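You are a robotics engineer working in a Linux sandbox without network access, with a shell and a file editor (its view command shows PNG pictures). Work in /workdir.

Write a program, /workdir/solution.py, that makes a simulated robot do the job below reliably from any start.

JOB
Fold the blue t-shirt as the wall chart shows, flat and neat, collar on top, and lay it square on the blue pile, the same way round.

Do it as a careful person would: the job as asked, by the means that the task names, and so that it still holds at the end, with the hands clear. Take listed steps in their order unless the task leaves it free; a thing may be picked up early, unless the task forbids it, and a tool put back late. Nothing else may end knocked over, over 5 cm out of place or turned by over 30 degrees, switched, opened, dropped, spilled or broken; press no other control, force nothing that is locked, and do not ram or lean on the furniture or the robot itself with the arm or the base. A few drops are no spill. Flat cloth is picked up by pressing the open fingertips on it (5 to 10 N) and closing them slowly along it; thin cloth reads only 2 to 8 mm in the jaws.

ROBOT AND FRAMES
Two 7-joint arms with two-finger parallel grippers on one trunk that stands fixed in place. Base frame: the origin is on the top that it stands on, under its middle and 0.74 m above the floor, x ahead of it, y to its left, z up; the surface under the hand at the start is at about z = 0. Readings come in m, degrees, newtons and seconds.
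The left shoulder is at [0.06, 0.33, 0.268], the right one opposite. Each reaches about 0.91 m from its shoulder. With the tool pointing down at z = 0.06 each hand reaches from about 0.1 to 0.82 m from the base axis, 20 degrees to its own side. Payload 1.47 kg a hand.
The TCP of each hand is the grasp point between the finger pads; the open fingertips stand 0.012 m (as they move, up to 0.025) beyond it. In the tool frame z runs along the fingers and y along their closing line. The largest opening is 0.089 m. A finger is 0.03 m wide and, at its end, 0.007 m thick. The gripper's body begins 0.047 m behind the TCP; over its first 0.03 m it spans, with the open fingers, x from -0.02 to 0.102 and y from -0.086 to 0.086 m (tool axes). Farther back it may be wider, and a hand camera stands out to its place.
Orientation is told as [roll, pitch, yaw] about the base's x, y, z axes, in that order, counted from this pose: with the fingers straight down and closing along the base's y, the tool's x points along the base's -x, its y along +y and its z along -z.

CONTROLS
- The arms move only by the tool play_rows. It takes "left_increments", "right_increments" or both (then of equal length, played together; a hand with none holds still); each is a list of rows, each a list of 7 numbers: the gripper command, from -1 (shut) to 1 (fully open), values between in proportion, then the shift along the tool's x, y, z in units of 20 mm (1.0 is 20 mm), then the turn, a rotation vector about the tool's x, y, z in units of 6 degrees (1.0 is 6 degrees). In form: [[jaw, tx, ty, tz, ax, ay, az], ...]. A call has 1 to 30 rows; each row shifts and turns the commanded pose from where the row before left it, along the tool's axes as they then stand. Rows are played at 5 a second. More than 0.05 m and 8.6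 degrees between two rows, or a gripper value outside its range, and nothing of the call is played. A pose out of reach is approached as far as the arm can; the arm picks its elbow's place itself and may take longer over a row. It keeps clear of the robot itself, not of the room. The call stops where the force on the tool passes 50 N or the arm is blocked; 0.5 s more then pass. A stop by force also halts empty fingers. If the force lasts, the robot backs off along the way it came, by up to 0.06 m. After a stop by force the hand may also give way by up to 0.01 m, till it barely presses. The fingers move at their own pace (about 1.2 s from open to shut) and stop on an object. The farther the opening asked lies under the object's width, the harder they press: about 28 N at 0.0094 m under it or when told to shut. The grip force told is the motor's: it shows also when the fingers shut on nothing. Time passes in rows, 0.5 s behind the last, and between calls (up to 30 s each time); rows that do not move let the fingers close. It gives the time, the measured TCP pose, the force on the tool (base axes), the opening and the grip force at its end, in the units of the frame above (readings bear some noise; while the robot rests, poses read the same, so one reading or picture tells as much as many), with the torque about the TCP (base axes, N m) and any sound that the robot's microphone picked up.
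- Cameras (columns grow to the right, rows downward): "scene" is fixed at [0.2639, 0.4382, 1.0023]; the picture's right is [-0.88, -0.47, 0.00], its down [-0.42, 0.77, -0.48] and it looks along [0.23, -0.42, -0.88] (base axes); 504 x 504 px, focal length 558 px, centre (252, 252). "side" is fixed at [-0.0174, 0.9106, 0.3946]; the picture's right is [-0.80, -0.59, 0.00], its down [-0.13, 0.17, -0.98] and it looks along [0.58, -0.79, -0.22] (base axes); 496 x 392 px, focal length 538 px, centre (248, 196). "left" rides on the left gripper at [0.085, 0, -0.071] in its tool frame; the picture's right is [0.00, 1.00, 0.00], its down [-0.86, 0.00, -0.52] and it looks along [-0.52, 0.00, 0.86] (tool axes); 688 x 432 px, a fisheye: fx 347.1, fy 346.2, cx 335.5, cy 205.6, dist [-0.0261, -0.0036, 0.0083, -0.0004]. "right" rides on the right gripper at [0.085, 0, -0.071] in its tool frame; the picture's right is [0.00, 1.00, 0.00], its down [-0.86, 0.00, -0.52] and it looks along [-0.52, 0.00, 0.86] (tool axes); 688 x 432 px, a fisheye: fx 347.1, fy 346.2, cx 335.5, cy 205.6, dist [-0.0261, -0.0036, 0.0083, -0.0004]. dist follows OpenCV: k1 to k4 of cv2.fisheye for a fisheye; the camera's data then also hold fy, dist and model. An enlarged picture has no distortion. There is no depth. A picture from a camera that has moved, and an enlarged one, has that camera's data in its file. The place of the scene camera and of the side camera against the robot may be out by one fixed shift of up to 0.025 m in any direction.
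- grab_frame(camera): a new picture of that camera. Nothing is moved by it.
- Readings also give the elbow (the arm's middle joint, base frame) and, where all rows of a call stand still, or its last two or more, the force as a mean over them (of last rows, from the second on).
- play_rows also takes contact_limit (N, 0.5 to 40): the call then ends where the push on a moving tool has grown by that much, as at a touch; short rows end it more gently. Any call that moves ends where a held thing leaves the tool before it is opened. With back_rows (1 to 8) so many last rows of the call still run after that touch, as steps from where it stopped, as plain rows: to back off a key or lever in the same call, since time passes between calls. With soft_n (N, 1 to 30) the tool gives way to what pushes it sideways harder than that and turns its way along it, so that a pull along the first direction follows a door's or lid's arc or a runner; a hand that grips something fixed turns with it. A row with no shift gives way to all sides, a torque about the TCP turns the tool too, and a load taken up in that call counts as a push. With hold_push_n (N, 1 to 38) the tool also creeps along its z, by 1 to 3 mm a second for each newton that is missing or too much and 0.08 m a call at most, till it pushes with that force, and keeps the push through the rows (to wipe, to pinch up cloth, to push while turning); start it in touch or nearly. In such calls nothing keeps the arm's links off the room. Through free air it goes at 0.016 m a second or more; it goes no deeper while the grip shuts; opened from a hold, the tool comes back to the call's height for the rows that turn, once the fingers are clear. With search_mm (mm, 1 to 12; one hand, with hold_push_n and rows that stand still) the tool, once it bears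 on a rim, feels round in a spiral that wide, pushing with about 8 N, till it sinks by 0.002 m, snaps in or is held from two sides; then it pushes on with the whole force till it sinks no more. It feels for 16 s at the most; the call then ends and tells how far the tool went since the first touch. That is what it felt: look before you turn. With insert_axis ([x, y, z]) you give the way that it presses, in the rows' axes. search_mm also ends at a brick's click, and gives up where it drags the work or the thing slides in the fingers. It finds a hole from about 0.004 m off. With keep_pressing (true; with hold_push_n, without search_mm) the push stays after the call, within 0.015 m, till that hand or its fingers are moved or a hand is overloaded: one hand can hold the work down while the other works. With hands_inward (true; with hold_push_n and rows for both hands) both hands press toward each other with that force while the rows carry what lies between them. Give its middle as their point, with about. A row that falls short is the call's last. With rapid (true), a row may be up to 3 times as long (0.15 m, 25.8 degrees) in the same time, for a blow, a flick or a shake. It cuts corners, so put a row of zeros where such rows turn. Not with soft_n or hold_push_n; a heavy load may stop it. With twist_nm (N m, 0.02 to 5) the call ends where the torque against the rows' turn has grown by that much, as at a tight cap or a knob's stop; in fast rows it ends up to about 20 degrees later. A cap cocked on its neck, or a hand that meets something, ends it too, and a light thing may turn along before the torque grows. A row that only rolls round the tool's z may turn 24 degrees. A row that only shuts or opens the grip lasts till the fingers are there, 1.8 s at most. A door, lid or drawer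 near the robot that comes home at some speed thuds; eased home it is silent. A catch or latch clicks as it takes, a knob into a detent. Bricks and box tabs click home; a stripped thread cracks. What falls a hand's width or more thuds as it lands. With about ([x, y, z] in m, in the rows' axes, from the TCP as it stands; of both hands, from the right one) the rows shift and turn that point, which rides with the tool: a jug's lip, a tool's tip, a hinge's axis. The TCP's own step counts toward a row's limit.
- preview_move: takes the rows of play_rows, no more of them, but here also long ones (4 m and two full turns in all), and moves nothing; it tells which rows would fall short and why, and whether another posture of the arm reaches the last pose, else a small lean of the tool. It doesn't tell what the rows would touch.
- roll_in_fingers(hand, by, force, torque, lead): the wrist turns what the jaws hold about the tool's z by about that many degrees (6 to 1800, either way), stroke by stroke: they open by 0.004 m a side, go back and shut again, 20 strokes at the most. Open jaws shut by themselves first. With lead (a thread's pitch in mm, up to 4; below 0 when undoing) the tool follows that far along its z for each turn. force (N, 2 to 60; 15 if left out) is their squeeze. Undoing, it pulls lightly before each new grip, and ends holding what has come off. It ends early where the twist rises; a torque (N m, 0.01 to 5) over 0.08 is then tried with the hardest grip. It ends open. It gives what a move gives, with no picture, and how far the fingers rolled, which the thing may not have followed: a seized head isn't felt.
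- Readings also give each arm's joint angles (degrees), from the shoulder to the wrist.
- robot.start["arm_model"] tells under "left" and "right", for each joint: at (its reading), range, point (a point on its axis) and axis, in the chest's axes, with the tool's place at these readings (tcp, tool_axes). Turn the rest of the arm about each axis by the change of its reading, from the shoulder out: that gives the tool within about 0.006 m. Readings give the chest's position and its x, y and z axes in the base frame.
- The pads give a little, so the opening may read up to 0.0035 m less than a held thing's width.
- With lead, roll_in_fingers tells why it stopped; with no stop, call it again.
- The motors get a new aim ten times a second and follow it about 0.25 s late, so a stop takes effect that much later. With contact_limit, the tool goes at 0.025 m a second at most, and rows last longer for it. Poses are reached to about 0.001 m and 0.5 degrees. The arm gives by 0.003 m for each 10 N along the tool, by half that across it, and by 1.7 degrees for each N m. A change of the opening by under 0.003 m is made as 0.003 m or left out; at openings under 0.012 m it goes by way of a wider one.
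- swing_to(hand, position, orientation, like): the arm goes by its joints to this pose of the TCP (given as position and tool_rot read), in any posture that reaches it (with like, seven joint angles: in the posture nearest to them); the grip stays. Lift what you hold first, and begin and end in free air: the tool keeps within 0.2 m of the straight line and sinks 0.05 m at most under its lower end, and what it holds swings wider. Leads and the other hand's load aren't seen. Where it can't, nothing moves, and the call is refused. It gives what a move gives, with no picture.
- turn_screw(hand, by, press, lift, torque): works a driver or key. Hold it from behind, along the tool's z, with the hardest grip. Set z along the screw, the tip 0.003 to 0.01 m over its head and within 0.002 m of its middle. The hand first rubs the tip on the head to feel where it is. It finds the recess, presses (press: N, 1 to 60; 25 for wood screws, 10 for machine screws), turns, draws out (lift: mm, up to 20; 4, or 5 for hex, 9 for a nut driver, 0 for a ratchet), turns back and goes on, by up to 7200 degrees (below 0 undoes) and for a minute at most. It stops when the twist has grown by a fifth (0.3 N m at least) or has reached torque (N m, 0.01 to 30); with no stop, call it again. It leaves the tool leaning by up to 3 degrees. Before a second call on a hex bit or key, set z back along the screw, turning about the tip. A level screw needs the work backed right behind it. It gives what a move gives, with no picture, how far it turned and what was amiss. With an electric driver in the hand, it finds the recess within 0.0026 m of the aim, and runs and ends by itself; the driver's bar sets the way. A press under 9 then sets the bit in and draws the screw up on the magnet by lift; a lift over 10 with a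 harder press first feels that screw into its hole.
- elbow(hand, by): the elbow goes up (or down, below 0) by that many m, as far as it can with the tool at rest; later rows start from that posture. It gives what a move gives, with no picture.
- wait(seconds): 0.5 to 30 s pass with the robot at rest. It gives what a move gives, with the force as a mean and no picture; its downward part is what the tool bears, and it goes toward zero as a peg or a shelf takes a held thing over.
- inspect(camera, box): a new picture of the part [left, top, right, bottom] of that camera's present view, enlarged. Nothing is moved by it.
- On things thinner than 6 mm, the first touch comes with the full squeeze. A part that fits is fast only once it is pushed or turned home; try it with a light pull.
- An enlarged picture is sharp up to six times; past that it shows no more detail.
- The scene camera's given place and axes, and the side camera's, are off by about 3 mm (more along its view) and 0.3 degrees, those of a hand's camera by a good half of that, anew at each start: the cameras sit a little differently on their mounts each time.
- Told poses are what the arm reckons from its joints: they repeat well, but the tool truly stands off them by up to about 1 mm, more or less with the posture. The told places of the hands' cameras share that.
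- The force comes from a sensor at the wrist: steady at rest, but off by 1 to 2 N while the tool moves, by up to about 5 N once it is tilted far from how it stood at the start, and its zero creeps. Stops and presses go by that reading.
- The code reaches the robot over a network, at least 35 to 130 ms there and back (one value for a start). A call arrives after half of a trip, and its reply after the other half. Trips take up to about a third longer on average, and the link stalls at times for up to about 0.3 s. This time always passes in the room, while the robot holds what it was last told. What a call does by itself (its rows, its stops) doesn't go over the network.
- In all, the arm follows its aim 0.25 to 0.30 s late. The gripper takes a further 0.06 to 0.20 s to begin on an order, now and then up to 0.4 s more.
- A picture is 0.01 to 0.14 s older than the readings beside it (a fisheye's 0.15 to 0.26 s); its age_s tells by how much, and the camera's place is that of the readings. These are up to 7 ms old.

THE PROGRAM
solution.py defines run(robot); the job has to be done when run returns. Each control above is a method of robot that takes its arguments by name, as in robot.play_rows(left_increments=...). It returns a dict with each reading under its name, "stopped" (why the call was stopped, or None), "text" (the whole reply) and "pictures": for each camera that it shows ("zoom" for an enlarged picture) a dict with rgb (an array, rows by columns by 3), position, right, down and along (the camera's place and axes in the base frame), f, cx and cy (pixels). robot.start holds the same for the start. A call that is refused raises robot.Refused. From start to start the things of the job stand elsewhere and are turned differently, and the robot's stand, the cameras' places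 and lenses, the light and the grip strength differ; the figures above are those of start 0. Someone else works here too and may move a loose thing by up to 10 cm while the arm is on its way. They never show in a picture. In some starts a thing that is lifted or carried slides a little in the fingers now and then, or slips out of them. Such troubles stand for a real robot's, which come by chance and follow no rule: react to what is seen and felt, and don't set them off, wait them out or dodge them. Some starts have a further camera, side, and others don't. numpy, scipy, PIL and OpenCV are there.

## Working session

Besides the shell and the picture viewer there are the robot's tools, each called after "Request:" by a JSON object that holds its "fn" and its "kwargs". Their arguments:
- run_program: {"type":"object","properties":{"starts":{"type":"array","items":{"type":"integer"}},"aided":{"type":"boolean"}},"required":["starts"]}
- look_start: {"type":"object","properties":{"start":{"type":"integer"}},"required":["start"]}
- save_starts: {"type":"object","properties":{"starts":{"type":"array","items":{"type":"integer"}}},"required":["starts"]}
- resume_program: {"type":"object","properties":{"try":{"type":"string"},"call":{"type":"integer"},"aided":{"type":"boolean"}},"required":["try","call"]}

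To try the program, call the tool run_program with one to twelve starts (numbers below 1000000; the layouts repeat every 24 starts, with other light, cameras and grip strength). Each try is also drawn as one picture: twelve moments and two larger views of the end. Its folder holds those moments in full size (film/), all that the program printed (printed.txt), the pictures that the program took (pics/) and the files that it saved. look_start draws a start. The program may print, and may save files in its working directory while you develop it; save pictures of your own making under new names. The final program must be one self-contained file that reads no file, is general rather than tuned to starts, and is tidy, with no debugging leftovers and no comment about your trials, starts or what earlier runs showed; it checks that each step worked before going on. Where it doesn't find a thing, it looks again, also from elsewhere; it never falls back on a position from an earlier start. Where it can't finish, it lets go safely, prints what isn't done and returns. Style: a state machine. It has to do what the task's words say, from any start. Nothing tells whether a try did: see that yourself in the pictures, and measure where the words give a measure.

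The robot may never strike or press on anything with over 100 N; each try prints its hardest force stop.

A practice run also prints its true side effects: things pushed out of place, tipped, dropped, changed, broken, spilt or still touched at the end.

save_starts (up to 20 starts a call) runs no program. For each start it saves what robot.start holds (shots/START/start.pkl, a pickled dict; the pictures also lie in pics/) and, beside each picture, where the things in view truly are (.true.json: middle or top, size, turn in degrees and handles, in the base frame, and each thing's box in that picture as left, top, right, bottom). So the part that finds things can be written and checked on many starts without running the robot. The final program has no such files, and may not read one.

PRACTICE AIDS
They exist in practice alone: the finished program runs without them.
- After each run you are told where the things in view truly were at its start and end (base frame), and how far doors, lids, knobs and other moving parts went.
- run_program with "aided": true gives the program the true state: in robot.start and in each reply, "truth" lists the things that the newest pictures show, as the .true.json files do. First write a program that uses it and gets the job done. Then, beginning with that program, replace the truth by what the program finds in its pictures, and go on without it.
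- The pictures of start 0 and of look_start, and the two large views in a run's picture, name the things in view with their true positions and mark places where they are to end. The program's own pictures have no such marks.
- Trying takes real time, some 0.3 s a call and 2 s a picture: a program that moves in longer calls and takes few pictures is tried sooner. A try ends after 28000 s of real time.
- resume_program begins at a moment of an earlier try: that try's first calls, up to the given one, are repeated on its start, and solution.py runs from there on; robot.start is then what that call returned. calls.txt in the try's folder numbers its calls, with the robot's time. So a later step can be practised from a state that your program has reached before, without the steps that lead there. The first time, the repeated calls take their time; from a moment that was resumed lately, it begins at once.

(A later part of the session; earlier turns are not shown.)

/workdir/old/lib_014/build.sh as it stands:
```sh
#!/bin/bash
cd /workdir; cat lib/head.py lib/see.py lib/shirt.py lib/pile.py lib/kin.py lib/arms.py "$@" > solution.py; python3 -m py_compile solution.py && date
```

```bash
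cd /workdir; cat lib/kin.py lib/moves.py
```

```text
def leaned(v, lean):
    """Vectors of an upright hand, once its fingers lean by lean (degrees toward x and y)."""
    w = np.radians(np.stack([lean[..., 1], -lean[..., 0], np.zeros_like(lean[..., 0])], -1))
    a = np.linalg.norm(w, axis=-1, keepdims=True)
    wv = np.cross(w, v)
    return v + wv * np.sinc(a / np.pi) + np.cross(w, wv) * np.sinc(a / (2 * np.pi)) ** 2 / 2


def wrist_of(hand, p, fingers):
    back = p - 0.275 * fingers
    out = back - SHOULDER[hand]
    across = out - fingers * np.sum(out * fingers, -1, keepdims=True)
    return back - 0.076 * across / (length(across) + 1e-9)


def bearing_of(hand, p, lean):
    """The heading of the arm, from its shoulder to the back of the hand."""
    out = p - 0.275 * leaned(DOWN, lean) - SHOULDER[hand]
    return np.degrees(np.arctan2(out[..., 1], out[..., 0]))


def stretch(hand, p, lean):
    """How far the wrist is from the shoulder."""
    return length(wrist_of(hand, p, leaned(DOWN, lean)) - SHOULDER[hand])[..., 0]


def lean_to_reach(hand, p, lean, way):
    """Add to lean, along the level directions way, as little as brings p within easy reach."""
    lean = np.array(np.broadcast_to(lean, p.shape[:-1] + (2,)), float)
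    way = np.broadcast_to(way, lean.shape)
    out = np.sum(way * (p - SHOULDER[hand])[..., :2], -1, keepdims=True)
    d = stretch(hand, p, lean)
    far, near = d > EASY_REACH[1], d < EASY_REACH[0]
    way = way * np.sign(out) * np.where(far, 2.0, -2.0)[..., None]
    for _ in range(25):
        todo = far | near
        if not todo.any():
            break
        lean[todo] += way[todo]
        d[todo] = stretch(hand, p[todo], lean[todo])
        far, near = far & (d > EASY_REACH[1]), near & (d < EASY_REACH[0])
    return lean


DOWN = np.array([0.0, 0.0, -1.0])
UPRIGHT = np.zeros(2)
HOVER = np.array([0, 0, 0.09, 0, 0, 0])
REST = {"left": np.array([0.27, 0.24, 0.38]), "right": np.array([0.30, -0.24, 0.38])}
EASY_POSTURE = [15, -35, 0, 125, 0, 90, 15]
EASY_REACH = (0.18, 0.62)
TWIST = 155.0
GAP = 0.04
AMPLE = 0.04
CAPS = (AMPLE, 0.025, 0.017, 0.015, 0.013, 0.011)
HAND_BALLS = np.array([(0, 0, -0.015), (0, 0.04, -0.09), (0, -0.04, -0.09), (0.085, 0, -0.1), (0, 0, -0.115), (0, 0, -0.19), (0, 0, -0.275)])
RADII = np.array([0.02, 0.035, 0.035, 0.03, 0.048, 0.04, 0.045, 0.048, 0.025, 0.025, 0.025, 0.025, 0.05, 0.05, 0.05], np.float32)
SLIM_RADII = np.array([0.01, 0.02, 0.02, 0.014, 0.032, 0.032, 0.045, 0.047])


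def balls(hand, q):
    """Middles of the balls that cover a hand at the poses q, then its arm. They have RADII, but SLIM_RADII toward the trunk."""
    p, lean = q[..., :3], q[..., 4:6]
    t = np.radians(q[..., 3])
    x, z = leaned(np.stack([np.cos(t), np.sin(t), 0 * t], -1), lean), leaned(DOWN, lean)
    wrist = wrist_of(hand, p, z)
    d = np.maximum(length(wrist - SHOULDER[hand]), 0.06)
    line = (wrist - SHOULDER[hand]) / d
    up = line * line[..., 2:] * -1 - DOWN
    along = (0.298**2 - 0.351**2 + d**2) / (2 * d)
    elbow = SHOULDER[hand] + line * along + up / (length(up) + 1e-9) * np.sqrt(np.maximum(0.298**2 - along**2, 0))
    y = np.cross(z, x)
    return np.stack([p + a * x + b * y + c * z for a, b, c in HAND_BALLS]
                    + [wrist + (elbow - wrist) * k / 5 for k in range(6)]
                    + [elbow + (SHOULDER[hand] - elbow) * k / 3 for k in (1, 2)], -2)


def at_rest(hand, q):
    """The hand's resting pose, with its wrist twisted as it is at the poses q."""
    turn = q[..., 3] - bearing_of(hand, q[..., :3], q[..., 4:]) + heading(REST[hand] - SHOULDER[hand])
    return np.r_[REST[hand], 0, 0, 0] + turn[..., None] * np.eye(6)[3]


def backed(q):
    """The pose q, drawn back along its fingers."""
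    return q - np.r_[0.04 * leaned(DOWN, q[4:]), 0, 0, 0]


def swept(hand, q):
    """The balls of an arm all along its way from rest, through the poses q and back."""
    first, last = q[..., :1, :], q[..., -1:, :]
    way = np.concatenate([at_rest(hand, first), first + HOVER, q, last + HOVER, at_rest(hand, last)], -2)
    legs = np.diff(way, axis=-2)
    return balls(hand, np.concatenate([way[..., :-1, :] + share * legs for share in (0, 1 / 3, 2 / 3)], -2)).astype(np.float32)


def apart(a, b):
    squares = np.sum(a * a, -1)[..., :, None] + np.sum(b * b, -1)[..., None, :] - 2 * a @ np.swapaxes(b, -1, -2)
    return (np.sqrt(np.abs(squares)) - RADII[:, None] - RADII).min((-3, -2, -1))


def from_robot(p):
    """How far points are from the arms' bases, the foot of the mast between them, and the mast, which leans back."""
    x, y, z = np.moveaxis(p, -1, 0)
    base = np.hypot(np.maximum(np.hypot(x - SHOULDER["left"][0], np.abs(y) - SHOULDER["left"][1]) - 0.082, 0), np.maximum(z - 0.32, 0))
    foot = np.hypot(np.maximum(np.hypot(x, y) - 0.062, 0), np.maximum(z - 0.125, 0))
    return np.minimum(np.minimum(base, foot), np.hypot(x + 0.22 * np.maximum(z - 0.1, 0), y) - 0.03)


def hand_path(room, hand, p, turn, lean):
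    """Poses of a hand through the places p (..., stage, 3), the room that they leave to spare, and the balls swept.

    The first two stages are a pinch. The open hand lands at the first, moved onto its closing line, and shuts on its way to the
    second, so that only the outer finger sweeps. There it leans only so that both fingertips stay at one height.
    """
    pinch, p = np.arange(p.shape[-2]) < 2, p.copy()
    ridge = toward(turn) + 0 * p[..., :2]
    closing = turned(ridge[..., 0, :], 90)
    p[..., 0, :2] = p[..., 1, :2] - closing * np.clip(2 * np.sum(closing * (p[..., 1, :2] - p[..., 0, :2]), -1, keepdims=True), -GAP / 2, GAP / 2)

    def allowed(more):
        return np.where(pinch[:, None], ridge * np.sum(more * ridge, -1, keepdims=True), more)

    lean = lean + allowed(room.shy[cell(p)])
    fingers = leaned(DOWN, lean)
    out, body = (p - 0.275 * fingers - SHOULDER[hand])[..., :2], p - 0.115 * fingers
    lean -= allowed(out / length(out) * np.clip((0.21 - length(out)) * 400, 0, 42))
    lean -= allowed(body[..., :2] / length(body[..., :2]) * np.clip((0.16 - length(body * [1, 1, 0.4])) * 400, 0, 28))
    lean = lean_to_reach(hand, p, lean, np.where(pinch[:, None], ridge, out / length(out)))
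    lean[..., 1, :] = lean[..., 0, :]
    d, tilt = stretch(hand, p, lean), length(lean)[..., 0]
    p = p - DOWN * 0.014 * np.abs(np.sin(np.radians(np.sum(lean * ridge, -1, keepdims=True))))
    bearing = bearing_of(hand, p, lean)
    twist = turn - bearing
    twist = twist - twist[..., :1] + wrap(twist[..., :1])
    q = np.concatenate([p, (np.clip(twist, -TWIST, TWIST) + bearing)[..., None], lean], -1)
    cover = swept(hand, q)
    spare = np.min([3 * (0.645 - d), 3 * (d - 0.15), (np.where(pinch, 42, 70) - tilt) * 0.001,
                    np.where(pinch, 0.01 * (TWIST - np.abs(twist)), 0.0005 * (TWIST + 60 - np.abs(twist))),
                    3 * (room.from_low[cell(p)] - 0.03) + (p[..., 2] > 0.04)], 0).min(-1)
    ends = cover[..., :len(SLIM_RADII), :]
    clear = np.minimum(room.from_tall[cell(ends)] - RADII[:len(SLIM_RADII)], from_robot(ends) - SLIM_RADII).min((-2, -1))
    clear = np.minimum(clear, length(ends[..., -2, :2] - SHOULDER[hand][:2]).min((-2, -1)) - 0.09)
    for barred_hand, pose in room.barred:
        clear -= 0.1 * (barred_hand == hand) * (length((q[..., 0, :4] - pose[:4]) * [1, 1, 0, 0.001])[..., 0] < 0.025)
    return q, np.minimum(np.minimum(spare, clear), AMPLE) - np.abs(twist).max(-1) * 1e-5, cover


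def lone_paths(room, hand, p, turn, lean=UPRIGHT, sides=(0, 180)):
    """Ways for one hand while the other rests, each as its poses and the room to spare."""
    other = HANDS[hand == "left"]
    idle = balls(other, np.r_[REST[other], 0, 0, 0]).astype(np.float32)
    ways = []
    for side in sides:
        q, spare, cover = hand_path(room, hand, p, turn + side, lean)
        ways.append(({hand: q}, np.minimum(np.minimum(spare, apart(cover, idle) - 0.01), CAPS[2 * (side % 180 > 0)]) + 0.01 * spare))
    return ways


def pair_paths(room, left, right, line, lean=UPRIGHT, sides=(0, 180)):
    """Ways for both hands, with line the heading from the right one to the left one, each as their poses and the room to spare."""
    ways = []
    for splay in (0, 14) if length(left - right).min() < 0.2 else (0,):
        lefts = [(side, *hand_path(room, "left", left, line + side, lean - splay * toward(line))) for side in sides]
        rights = [(side, *hand_path(room, "right", right, line + side, lean + splay * toward(line))) for side in sides]
        for l_side, l, l_spare, l_cover in lefts:
            for r_side, r, r_spare, r_cover in rights:
                spare = np.minimum(np.minimum(l_spare, r_spare), 2 * apart(l_cover, r_cover))
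                cap = CAPS[2 * (l_side % 180 > 0) + 2 * (r_side % 180 > 0) + (splay > 0)]
                ways.append(({"left": l, "right": r}, np.minimum(spare, cap) + 0.01 * (l_spare + r_spare)))
    return ways


def most(ways):
    return np.max([spare for _, spare in ways], 0)
ANY_SIDE = (0, 90, 180, 270)
HEM_FOLD = 0
ALL_FOLDS = (1, -1, HEM_FOLD)
CREASE = 0.088
PACKET = np.array([0.208, 0.183])
FOLD_AT = 0.243
SIDE_BITE, HEM_BITE, PACKET_BITE = 0.018, 0.022, 0.023
HEM_INSET, PACKET_INSET = 0.015, 0.025
TAUT = 0.002
DRAW_LAG = 0.012


def in_frames(frames, pts):
    """Points (stage, 3) of each of the frames (..., 3) in the base frame."""
    pts = np.asarray(pts, float)
    xy = frames[..., None, :2] + turned(pts[:, :2], frames[..., 2:])
    return np.concatenate([xy, np.broadcast_to(pts[:, 2:], xy.shape[:-1] + (1,))], -1)


def pinch_at(point, inward, z=0.003):
    """The two stages of a pinch at this point that sweeps the cloth inward."""
    return [(*np.subtract(point, np.multiply(inward, GAP / 2)), z), (*point, z)]


def line_of(deg):
    """A heading from the right hand to the left one, counted so that it never jumps while the arms are uncrossed."""
    return (deg + 90) % 360 - 90


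def lay_stages(hang, drag=0.04):
    """The way of a hand that lays cloth of this length down along x, ending at the origin."""
    return np.array([(hang + drag + 0.02, 0, hang + 0.02), (0.05, 0, 0.035), (0, 0, 0.012)])


def cover(polygon):
    """Points on the rim of a shape and inside it."""
    rim = resample(np.asarray(polygon, float), 0.035, closed=True)
    return np.vstack([rim, polygon, (rim[::2] + rim.mean(0)) / 2, (3 * rim[1::2] + rim.mean(0)) / 4, rim.mean(0)])


def overall(must, *wishes):
    """One score from the room that a move leaves and the room left for what is to follow."""
    terms = np.minimum([must, *wishes], 0.03)
    return terms.min(0) + 0.1 * terms.sum(0) - (must < 0.003)


def graspable(room, frames, point, middle):
    """The room left with the left hand pinching at this point of the frames, toward x = middle, and the right one at its mirror image."""
    stages = np.array(pinch_at(point, unit([middle - point[0], -point[1]])))
    left, right = (in_frames(frames, stages * [1, side, 1]) for side in (1, -1))
    return most(pair_paths(room, left, right, frames[..., 2:] + 90 * np.sign(point[1]), sides=ANY_SIDE))


def either_hand(room, a, b, line, lean=UPRIGHT):
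    """Ways for the hands along a and b, whichever takes which; line is the heading from b to a."""
    line = line + np.zeros(a.shape[:-1])
    return pair_paths(room, a, b, line, lean) + pair_paths(room, b, a, line + 180, lean)


def side_fold(room, poses, side, starts=((0.02, BODY - SIDE_BITE), (0.31, 0.175)), ends=(0.042, -0.012)):
    """Ways to take one side of the shirt by hem and sleeve, at starts, and to lay it over as far as ends."""
    arcs = []
    for (u, v), end in zip(starts, ends):
        rise = 0.35 * (v - end)
        over = [(u, side * (v + share * (end - v)), z) for share, z in ((0.33, 0.003 + rise), (0.67, 0.011 + rise), (1, 0.011))]
        arcs.append(in_frames(poses, pinch_at((u, side * v), (0, -side)) + over))
    return either_hand(room, arcs[1], arcs[0], poses[..., 2:])


def hem_fold(room, poses, starts=((HEM_BITE, CREASE - HEM_INSET), (HEM_BITE, HEM_INSET - CREASE)), end=(LENGTH, 0.0)):
    """Ways to take the hem by its corners, at starts, and to lay its middle on end."""
    half = (starts[0][1] - starts[1][1]) / 2 + TAUT
    arcs = []
    for (u, v), side in zip(starts, (1, -1)):
        far, to = end[0] - u, end[1] + side * half
        over = [(u + 0.004, v + side * TAUT, 0.022), (u + 0.42 * far, (v + to) / 2, 0.42 * far), (u + 0.58 * far, (v + to) / 2, 0.42 * far),
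                (end[0] - 0.03, to, 0.044), (end[0], to, 0.014)]
        arcs.append(in_frames(poses, pinch_at((u, v), (1, 0), 0.004) + over))
    from_wall = np.min([room.from_tall[cell(arc[..., :1, :])] for arc in arcs], 0)
    lean = toward(poses[..., 2:]) * ((np.arange(7) < 3) * np.clip((from_wall - 0.08) * 400, 0, 7))[..., None]
    back = toward(poses[..., 2:]) * np.array([0, 0, 0, 0, 10, 25, 25])[:, None]
    return either_hand(room, *arcs, poses[..., 2:] + 90, lean) + [(paths, spare - 0.003) for paths, spare in either_hand(room, *arcs, poses[..., 2:] + 90, lean + back)]


def turn_over(room, poses, pile, size=PACKET, starts=[(FOLD_AT + PACKET_BITE, side * (CREASE - PACKET_INSET)) for side in (1, -1)]):
    """Ways to lift the folded shirt by its fold, at starts, and to lay it face up on the pile, drawing it a little toward the fold."""
    hang = size[0] + 0.003
    high = hang + PILE_TOP + 0.035
    rest, drag = 0.008 - size[0] / 2, 0.04
    poses, pile = np.broadcast_arrays(poses, pile)
    arcs = []
    for (u, v), side in zip(starts, (1, -1)):
        wide = v + side * TAUT
        up = pinch_at((u, v), (1, 0), 0.006) + [(u + 0.01, wide, 0.025), (u + 0.55 * hang, wide, 0.7 * hang), (u + 0.75 * hang, wide, high)]
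        down = [(rest + hang + drag, -wide, high), (rest + hang + drag - 0.02, -wide, PILE_TOP + hang - 0.01),
                (rest + drag + 0.03, -wide, PILE_TOP + 0.054), (rest, -wide, PILE_TOP + 0.014)]
        arcs.append(np.concatenate([in_frames(poses, up), in_frames(pile, down)], -2))
    lines = np.where(np.arange(9) < 5, line_of(poses[..., 2:] - 90), line_of(pile[..., 2:] + 90))
    return pair_paths(room, *arcs[::-1], lines)


def draw_ways(room, pose, targets, grips, way):
    """Ways to slide the cloth from pose to targets by the two points grips of its edge that faces along way."""
    middle = np.array([LENGTH / 2, 0])
    shares, heights = np.array([0, 0, 0.03, 0.5, 0.97, 1]), np.array([0.004, 0.004, 0.014, 0.014, 0.014, 0.01])
    ahead = np.outer([GAP / 2, 0, 0, DRAW_LAG, DRAW_LAG, DRAW_LAG], way)
    turn = pose[2] + shares * wrap(targets[:, 2:] - pose[2])
    centre = placed(middle, pose) + shares[:, None] * (targets[:, None, :2] + turned(middle, targets[:, 2:]) - placed(middle, pose))
    a, b = (np.dstack([centre + turned(grip + ahead - middle, turn), heights + 0 * turn]) for grip in np.asarray(grips))
    return either_hand(room, a, b, turn + heading(np.subtract(*grips)))


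def middle_of(poses):
    return poses[..., :2] + LENGTH / 2 * toward(poses[..., 2])


def merit(ways):
    """What a step is worth, from the room that its best way leaves: 0 at best."""
    spare = most(ways)
    return 0.6 * (np.clip(spare, 0, 0.022) - 0.022) - 0.2 * (spare < 0.003)


def without(folds, fold):
    return tuple(other for other in folds if other != fold)


def shape_with(folds):
    """The shirt's outline while these folds are still to be made: a side (1 is along its y, -1 against it) or the hem."""
    if not folds:
        return rectangle(PACKET) + [FOLD_AT + PACKET[0] / 2, 0]
    return np.clip(WHOLE, [0, -0.205 if -1 in folds else -CREASE], [LENGTH, 0.205 if 1 in folds else CREASE])


class Hold:
    """The shirt as it hangs from two points of its pattern: x runs down, y toward the left hand's point."""

    def __init__(self, left, right):
        self.middle, self.across = (left + right) / 2, unit(left - right)
        self.sense = np.sign((np.array([LENGTH / 2, 0]) - self.middle) @ turned(self.across, -90))
        self.down = turned(self.across, -90) * self.sense

    def __call__(self, pts):
        return (pts - self.middle) @ np.array([self.down, self.across]).T

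    def laid(self, frames, side):
        """Poses of the pattern once it is laid in the frames, the left hand on this side of their x."""
        origin = frames[..., :2] + turned(self(np.zeros(2)) * [1, side], frames[..., 2])
        return np.concatenate([origin, wrap(frames[..., 2:] + heading([self.down[0], side * self.across[0]]))], -1)

    def frames(self, poses, side):
        """The frames in which to lay the shirt for its pattern to get these poses."""
        own = self.laid(np.zeros(3), side)
        turn = poses[..., 2] - own[2]
        return np.concatenate([poses[..., :2] - turned(own[:2], turn), turn[..., None]], -1)


class Table:
    """Where cloth can lie, and the berths: poses in which the shirt can be folded and turned onto the pile.

    berths holds, for each set of folds still to be made, poses and their worth, the best first.
    """

    def __init__(self, room, pile):
        self.room, self.pile = room, pile
        room.put_pile(placed(rectangle(FOLDED + 0.015), pile))
        self.home = np.array([0.36, 0.05])
        self.berths = {}
        for folds in ((), (HEM_FOLD,), (1, HEM_FOLD), (-1, HEM_FOLD), ALL_FOLDS):
            reached = [(hand, (u, 0), 0.7) for hand in HANDS for u in (shape_with(folds)[:, 0].min(), 0.31)]
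            poses, _ = self.spots(shape_with(folds), np.arange(60, 301, 10.0), reached, keep=40)
            worth = np.concatenate([self.worth(part, folds) for part in np.array_split(poses, 1 + len(poses) // 200)])
            best = np.argsort(-worth)[:160]
            self.berths[folds] = poses[best], worth[best]
            log("BERTHS", folds, len(poses), *[f"{poses[k]} {worth[k]:.3f} |" for k in best[[0, 20, -1]]])  #DEV
        self.home = middle_of(self.berths[ALL_FOLDS][0][0])

    def worth(self, poses, folds):
        """What the steps still to do are worth, 0 at best, if the next one is made with the shirt face down in these poses."""
        merits = {fold: merit(side_fold(self.room, poses, fold) if fold != HEM_FOLD else hem_fold(self.room, poses)) for fold in folds}
        last = merit(turn_over(self.room, poses, self.pile))

        def onward(folds):
            if not folds:
                return last
            rests = {fold: without(folds, fold) for fold in without(folds, HEM_FOLD) or folds}
            return np.max([merits[fold] + np.maximum(onward(rest), self.after_draw(poses, rest)) for fold, rest in rests.items()], 0)

        fit = self.fit(shape_with(folds), poses)
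        return onward(folds) + 1.5 * (np.minimum(fit, 0.01) - 0.01) + 0.1 * (fit - 0.03)

    def after_draw(self, poses, folds):
        """The best worth that sliding the shirt from these poses to a berth leads to."""
        berths, worth = self.berths[folds]
        far = length(middle_of(poses)[..., None, :] - middle_of(berths))[..., 0]
        return (worth - (0.012 if folds else 0.03) - 0.03 * far - 3e-4 * np.abs(wrap(poses[..., 2:] - berths[:, 2]))).max(-1)

    def fit(self, shape, frames):
        """The room that a shape has in each of the frames, less a little for lying far from the best berth."""
        off = length(frames[..., :2] + turned(np.mean(shape, 0), frames[..., 2]) - self.home)[..., 0]
        return np.minimum(self.room.free[cell(frames[..., None, :2] + turned(cover(shape), frames[..., 2:]))].min(-1), 0.03) - 0.1 * np.maximum(off - 0.12, 0)

    def spots(self, shape, headings, reached, keep=10):
        """For each heading the frames in which a shape has most room, and that room.

        reached lists hands, the points of the frame that they have to get to, and how far they may stretch for it.
        """
        xy = GRID[::10, ::10][self.room.free[::10, ::10] > 0]
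        frames = np.concatenate([np.broadcast_to(xy, (len(headings), *xy.shape)), np.broadcast_to(np.reshape(headings, (-1, 1, 1)), (len(headings), len(xy), 1))], -1)
        fit = rank = np.array([self.fit(shape, row) for row in frames])
        for hand, point, far in reached:
            p = frames[..., :2] + turned(point, frames[..., 2])
            d = length(p - SHOULDER[hand][:2])[..., 0]
            rank = np.min([rank, 0.5 * (far - d), d - 0.12, length(p)[..., 0] - 0.07, self.room.from_tall[cell(p)] - 0.025], 0)
        rank = rank - 0.03 * length(frames[..., :2] + turned(np.mean(shape, 0), frames[..., 2]) - self.home)[..., 0]
        best = np.arange(len(headings))[:, None], np.argsort(-rank, 1)[:, :keep]
        good = rank[best] > rank.max() - 0.07
        return frames[best][good], fit[best][good]
```

```bash
cd /workdir; cat lib/arms.py; cat lib/build.sh
```

```text
class Mishap(Exception):
    """A move did not go as it should; the shirt has to be looked at anew. It tells the hands at fault and where they had landed."""


class Unfinished(Exception):
    """The job cannot be brought to its end."""


class Arms:
    """Both arms. A pose is x, y, z of the shut fingertips, turn (heading of the camera's side), lean toward x, lean toward y."""

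    def __init__(self, robot):
        self.robot = robot
        self.now = dict(robot.start)
        self.gap = {hand: OPEN for hand in HANDS}
        self.landings, self.at_fault = {}, []
        self.n = 0  #DEV

    def call(self, name, **arguments):
        reply = getattr(self.robot, name)(**arguments)
        self.now.update(reply)
        self.n += 1  #DEV
        if name not in ("grab_frame", "preview_move"): r = self.now; log(f"#{self.n} [{time.time()-T0:.0f}s t={r['time']:.1f}] {where(name)}", (reply.get('stopped') or '')[:90], *[f"| {h[0]} {self.pose(h)[:3]} {np.round(self.pose(h)[3:6]).astype(int)} F{r[h+'_wrist_force']} w{r[h+'_opening']*1000:.1f}" for h in HANDS])  #DEV
        return reply

    def picture(self, hand):
        return self.call("grab_frame", camera=hand)["pictures"][hand]

    def axes(self, hand):
        return Rot.from_euler("xyz", self.now[hand + "_tool_rot"], degrees=True).as_matrix() @ np.diag([-1.0, 1.0, -1.0])

    def pose(self, hand):
        R = self.axes(hand)
        p = self.now[hand + "_position"] + TIP * R[:, 2]
        lean = unit(R[:2, 2]) * np.degrees(np.arctan2(np.hypot(*R[:2, 2]), -R[2, 2]))
        turn = heading(leaned(R[:, 0], -lean))
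        rough = bearing_of(hand, p, lean) + SIDE[hand] * self.now[hand + "_joint angles"][6]
        return np.array([*p, rough + wrap(turn - rough), *lean])

    def holds(self, hand):
        return 0.0012 < self.now[hand + "_opening"] < 0.018

    def rows(self, hand, poses, gaps):
        p, R = np.array(self.now[hand + "_position"]), self.axes(hand)
        rows = []
        for q, gap in zip(poses, gaps):
            Q = tool_axes(q[3], q[4:])
            tcp = q[:3] - TIP * Q[:, 2]
            rows.append([float(np.clip(2 * gap / OPEN - 1, -1, 1)), *(R.T @ (tcp - p) / 0.02).tolist(), *(Rot.from_matrix(R.T @ Q).as_rotvec(degrees=True) / 6).tolist()])
            p, R = tcp, Q
        return rows

    def can(self, paths):
        """Whether the arms can go from rest through these poses and lift off again."""
        rows = {hand + "_increments": self.rows(hand, [at_rest(hand, q[0]), q[0] + HOVER, *q, backed(q[-1]) + HOVER / 2], [0.03] * 30) for hand, q in paths.items()}
        try:
            text = self.call("preview_move", **rows)["text"]
        except self.robot.Refused:
            log("   preview refused", sys.exc_info()[1])  #DEV
            return True
        if "fall short" in text: log("   no:", text[:230].replace("\n", " "))  #DEV
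        return "fall short" not in text

    def move(self, ways, gap=None, step=0.045, ease=1, rest=0):
        """Take each hand through its poses, the hands keeping time, and tell whether they arrived.

        ease rounds the way off over so many rows. Where cloth slips from one hand, the move goes on.
        """
        ways = {hand: np.vstack([self.pose(hand), way]) for hand, way in ways.items()}
        legs = np.stack([np.diff(way, axis=0) for way in ways.values()])
        clock = np.r_[0, np.cumsum(np.maximum(length(legs[..., :3]) / step, length(legs[..., 3:]) / 8.0).max(0) + 1e-3)]
        ticks = np.linspace(0, clock[-1], int(np.ceil(clock[-1])) + 1)
        ticks = np.r_[[0] * (ease - 1), ticks[1:], [clock[-1]] * (ease - 1 + rest)]
        paths = {hand: np.stack([np.convolve(np.interp(ticks, clock, v), np.ones(ease) / ease, "valid") for v in way.T], -1) for hand, way in ways.items()}
        if gap is not None:
            self.gap.update({hand: gap for hand in ways})
        first = slips = 0
        self.at_fault = list(ways)
        while first <= len(ticks) - ease:
            part = {hand: path[first:first + 30] for hand, path in paths.items()}
            try:
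                stopped = self.call("play_rows", **{hand + "_increments": self.rows(hand, q, [self.gap[hand]] * 30) for hand, q in part.items()})["stopped"]
            except self.robot.Refused:
                log("   REFUSED", sys.exc_info()[1])  #DEV
                return False
            misses = {hand: length((q - self.pose(hand)) * [1, 1, 1, 0.002, 0.002, 0.002])[:, 0] for hand, q in part.items()}
            miss = np.max(list(misses.values()), 0)
            if miss[-1] > 0.006: log("   short", round(miss[-1], 4), [np.round(self.now[h + "_joint angles"]) for h in ways])  #DEV
            if stopped and "left the tool" in stopped and slips < 2:
                first, slips = first + int(np.argmin(miss)), slips + 1
            elif stopped or miss[-1] > 0.02:
                self.at_fault = [hand for hand in ways if f"({hand} hand)" in (stopped or "")] or [max(ways, key=lambda hand: misses[hand][-1])]
                return False
            else:
                first += 30
        return True

    def mishap(self, hands):
        return Mishap(*((hand, self.landings[hand]) for hand in hands))

    def must(self, ways, **how):
        if not self.move(ways, **how):
            raise self.mishap(self.at_fault)

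    def spin(self, turns):
        """Roll the hands about their fingers to these turns."""
        by = {hand: turn - self.pose(hand)[3] for hand, turn in turns.items()}
        count = int(np.ceil(max(map(abs, by.values())) / 23.0))
        if count > 1:
            self.call("play_rows", **{hand + "_increments": [[min(2 * self.gap[hand] / OPEN - 1, 1), 0, 0, 0, 0, 0, -angle / count / 6]] * count for hand, angle in by.items()})

    def rest(self):
        """Bring both hands to their resting poses, open, with the elbows up."""
        def away():
            return [hand for hand in HANDS if np.linalg.norm(self.pose(hand)[:3] - REST[hand]) > 0.01]

        if away() and not self.move({hand: at_rest(hand, self.pose(hand)) for hand in away()}, gap=OPEN):
            for hand in away() * 2:
                q = self.pose(hand)
                q[2] = max(q[2], 0.15)
                q[3] -= 0.2 * SIDE[hand] * self.now[hand + "_joint angles"][6]
                self.move({hand: q})
                self.move({hand: at_rest(hand, q)})
        for hand in HANDS:
            joints = self.now[hand + "_joint angles"]
            if hand in away() or max(abs(joints[2]), abs(joints[4])) > 80:
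                log("POSTURE", hand, joints)  #DEV
                self.untangle(hand)
        if away():
            raise Unfinished("an arm cannot get back to its resting pose")
        self.spin({hand: 0.0 for hand in HANDS})

    def untangle(self, hand):
        """Swing an arm into its usual posture, by way of a higher place if the straight way is shut."""
        for rise in (0.0, 0.12, 0.24):
            try:
                self.call("swing_to", hand=hand, position=(REST[hand] + [0, 0, TIP + rise]).tolist(), orientation=[0, 0, 180], like=EASY_POSTURE)
            except self.robot.Refused:
                log("   swing refused", sys.exc_info()[1])  #DEV
                continue
            if rise:
                self.move({hand: [*REST[hand], 0, 0, 0]})
            return

    def take(self, paths, sink=0.0):
        """Land the open fingers at the first pose of each path, press on the cloth, up to sink lower, and shut them on the way to the second."""
        self.landings = {hand: q[0] for hand, q in paths.items()}
        pinches = {hand: q[:2].copy() for hand, q in paths.items()}
        for q in pinches.values():
            q[0, 2] += abs(np.sin(np.radians(toward(q[0, 3] + 90) @ q[0, 4:]))) * GAP / 2
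        self.spin({hand: at_rest(hand, q[0])[3] for hand, q in pinches.items()})
        self.must({hand: [q[0] + HOVER, q[0] + HOVER / 4] for hand, q in pinches.items()}, gap=GAP)
        shut = np.linspace(0, 1, 6)
        for _ in range(2):
            self.must({hand: q[0] for hand, q in pinches.items()}, step=0.012)
            shares = np.r_[np.zeros(2 + int(sink / 0.0025)), shut]
            self.call("play_rows", hold_push_n=7.0, **{hand + "_increments": self.rows(hand, self.pose(hand) + shares[:, None] * (q[1] - q[0]), GAP * (1 - shares))
                                                       for hand, q in pinches.items()})
            self.gap.update({hand: 0.0 for hand in pinches})
            pinches = {hand: q + [*0.009 * unit(q[1, :2] - q[0, :2]), 0, 0, 0, 0] for hand, q in pinches.items() if not self.holds(hand)}
            if not pinches:
                return
            log("MISSED", *pinches)  #DEV
            self.must({hand: [self.pose(hand) + HOVER / 4, q[0] + HOVER / 4] for hand, q in pinches.items()}, gap=GAP, step=0.012)
        raise self.mishap(pinches)

    def let_go(self, hands, way=UPRIGHT, wipe=0.0, gap=0.024):
        """Open the fingers, wipe the edge that they held flat along way, and lift them off. Tells whether all still held cloth."""
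        held = all(map(self.holds, hands))
        self.move({hand: self.pose(hand) + [*way * min(wipe, gap / 2), 0, 0, 0, 0] for hand in hands}, gap=gap)
        wiped = {hand: self.pose(hand) + [*way * max(wipe - gap / 2, 0), 0.15 * wipe, 0, 0, 0] for hand in hands}
        if not self.move({hand: [q, backed(q), backed(q) + HOVER / 2] for hand, q in wiped.items()}, step=0.03):
            for hand, q in wiped.items():
                self.move({hand: backed(q) + HOVER / 2}, step=0.03)
        if not held: log("LOST")  #DEV
        return held

    def carry(self, paths, stages=slice(2, None), **how):
        """Take the cloth through these stages of the paths; where that fails, bring it back to where it was taken."""
        if not self.move({hand: q[stages] for hand, q in paths.items()}, **how):
            mishap = self.mishap(self.at_fault)
            self.move({hand: q[1] + HOVER / 3 for hand, q in paths.items()}, ease=2, step=0.03)
            raise mishap


#!/bin/bash
cd /workdir; cat lib/head.py lib/see.py lib/shirt.py lib/pile.py lib/kin.py lib/moves.py lib/arms.py "$@" > solution.py; python3 -m py_compile solution.py && date
```

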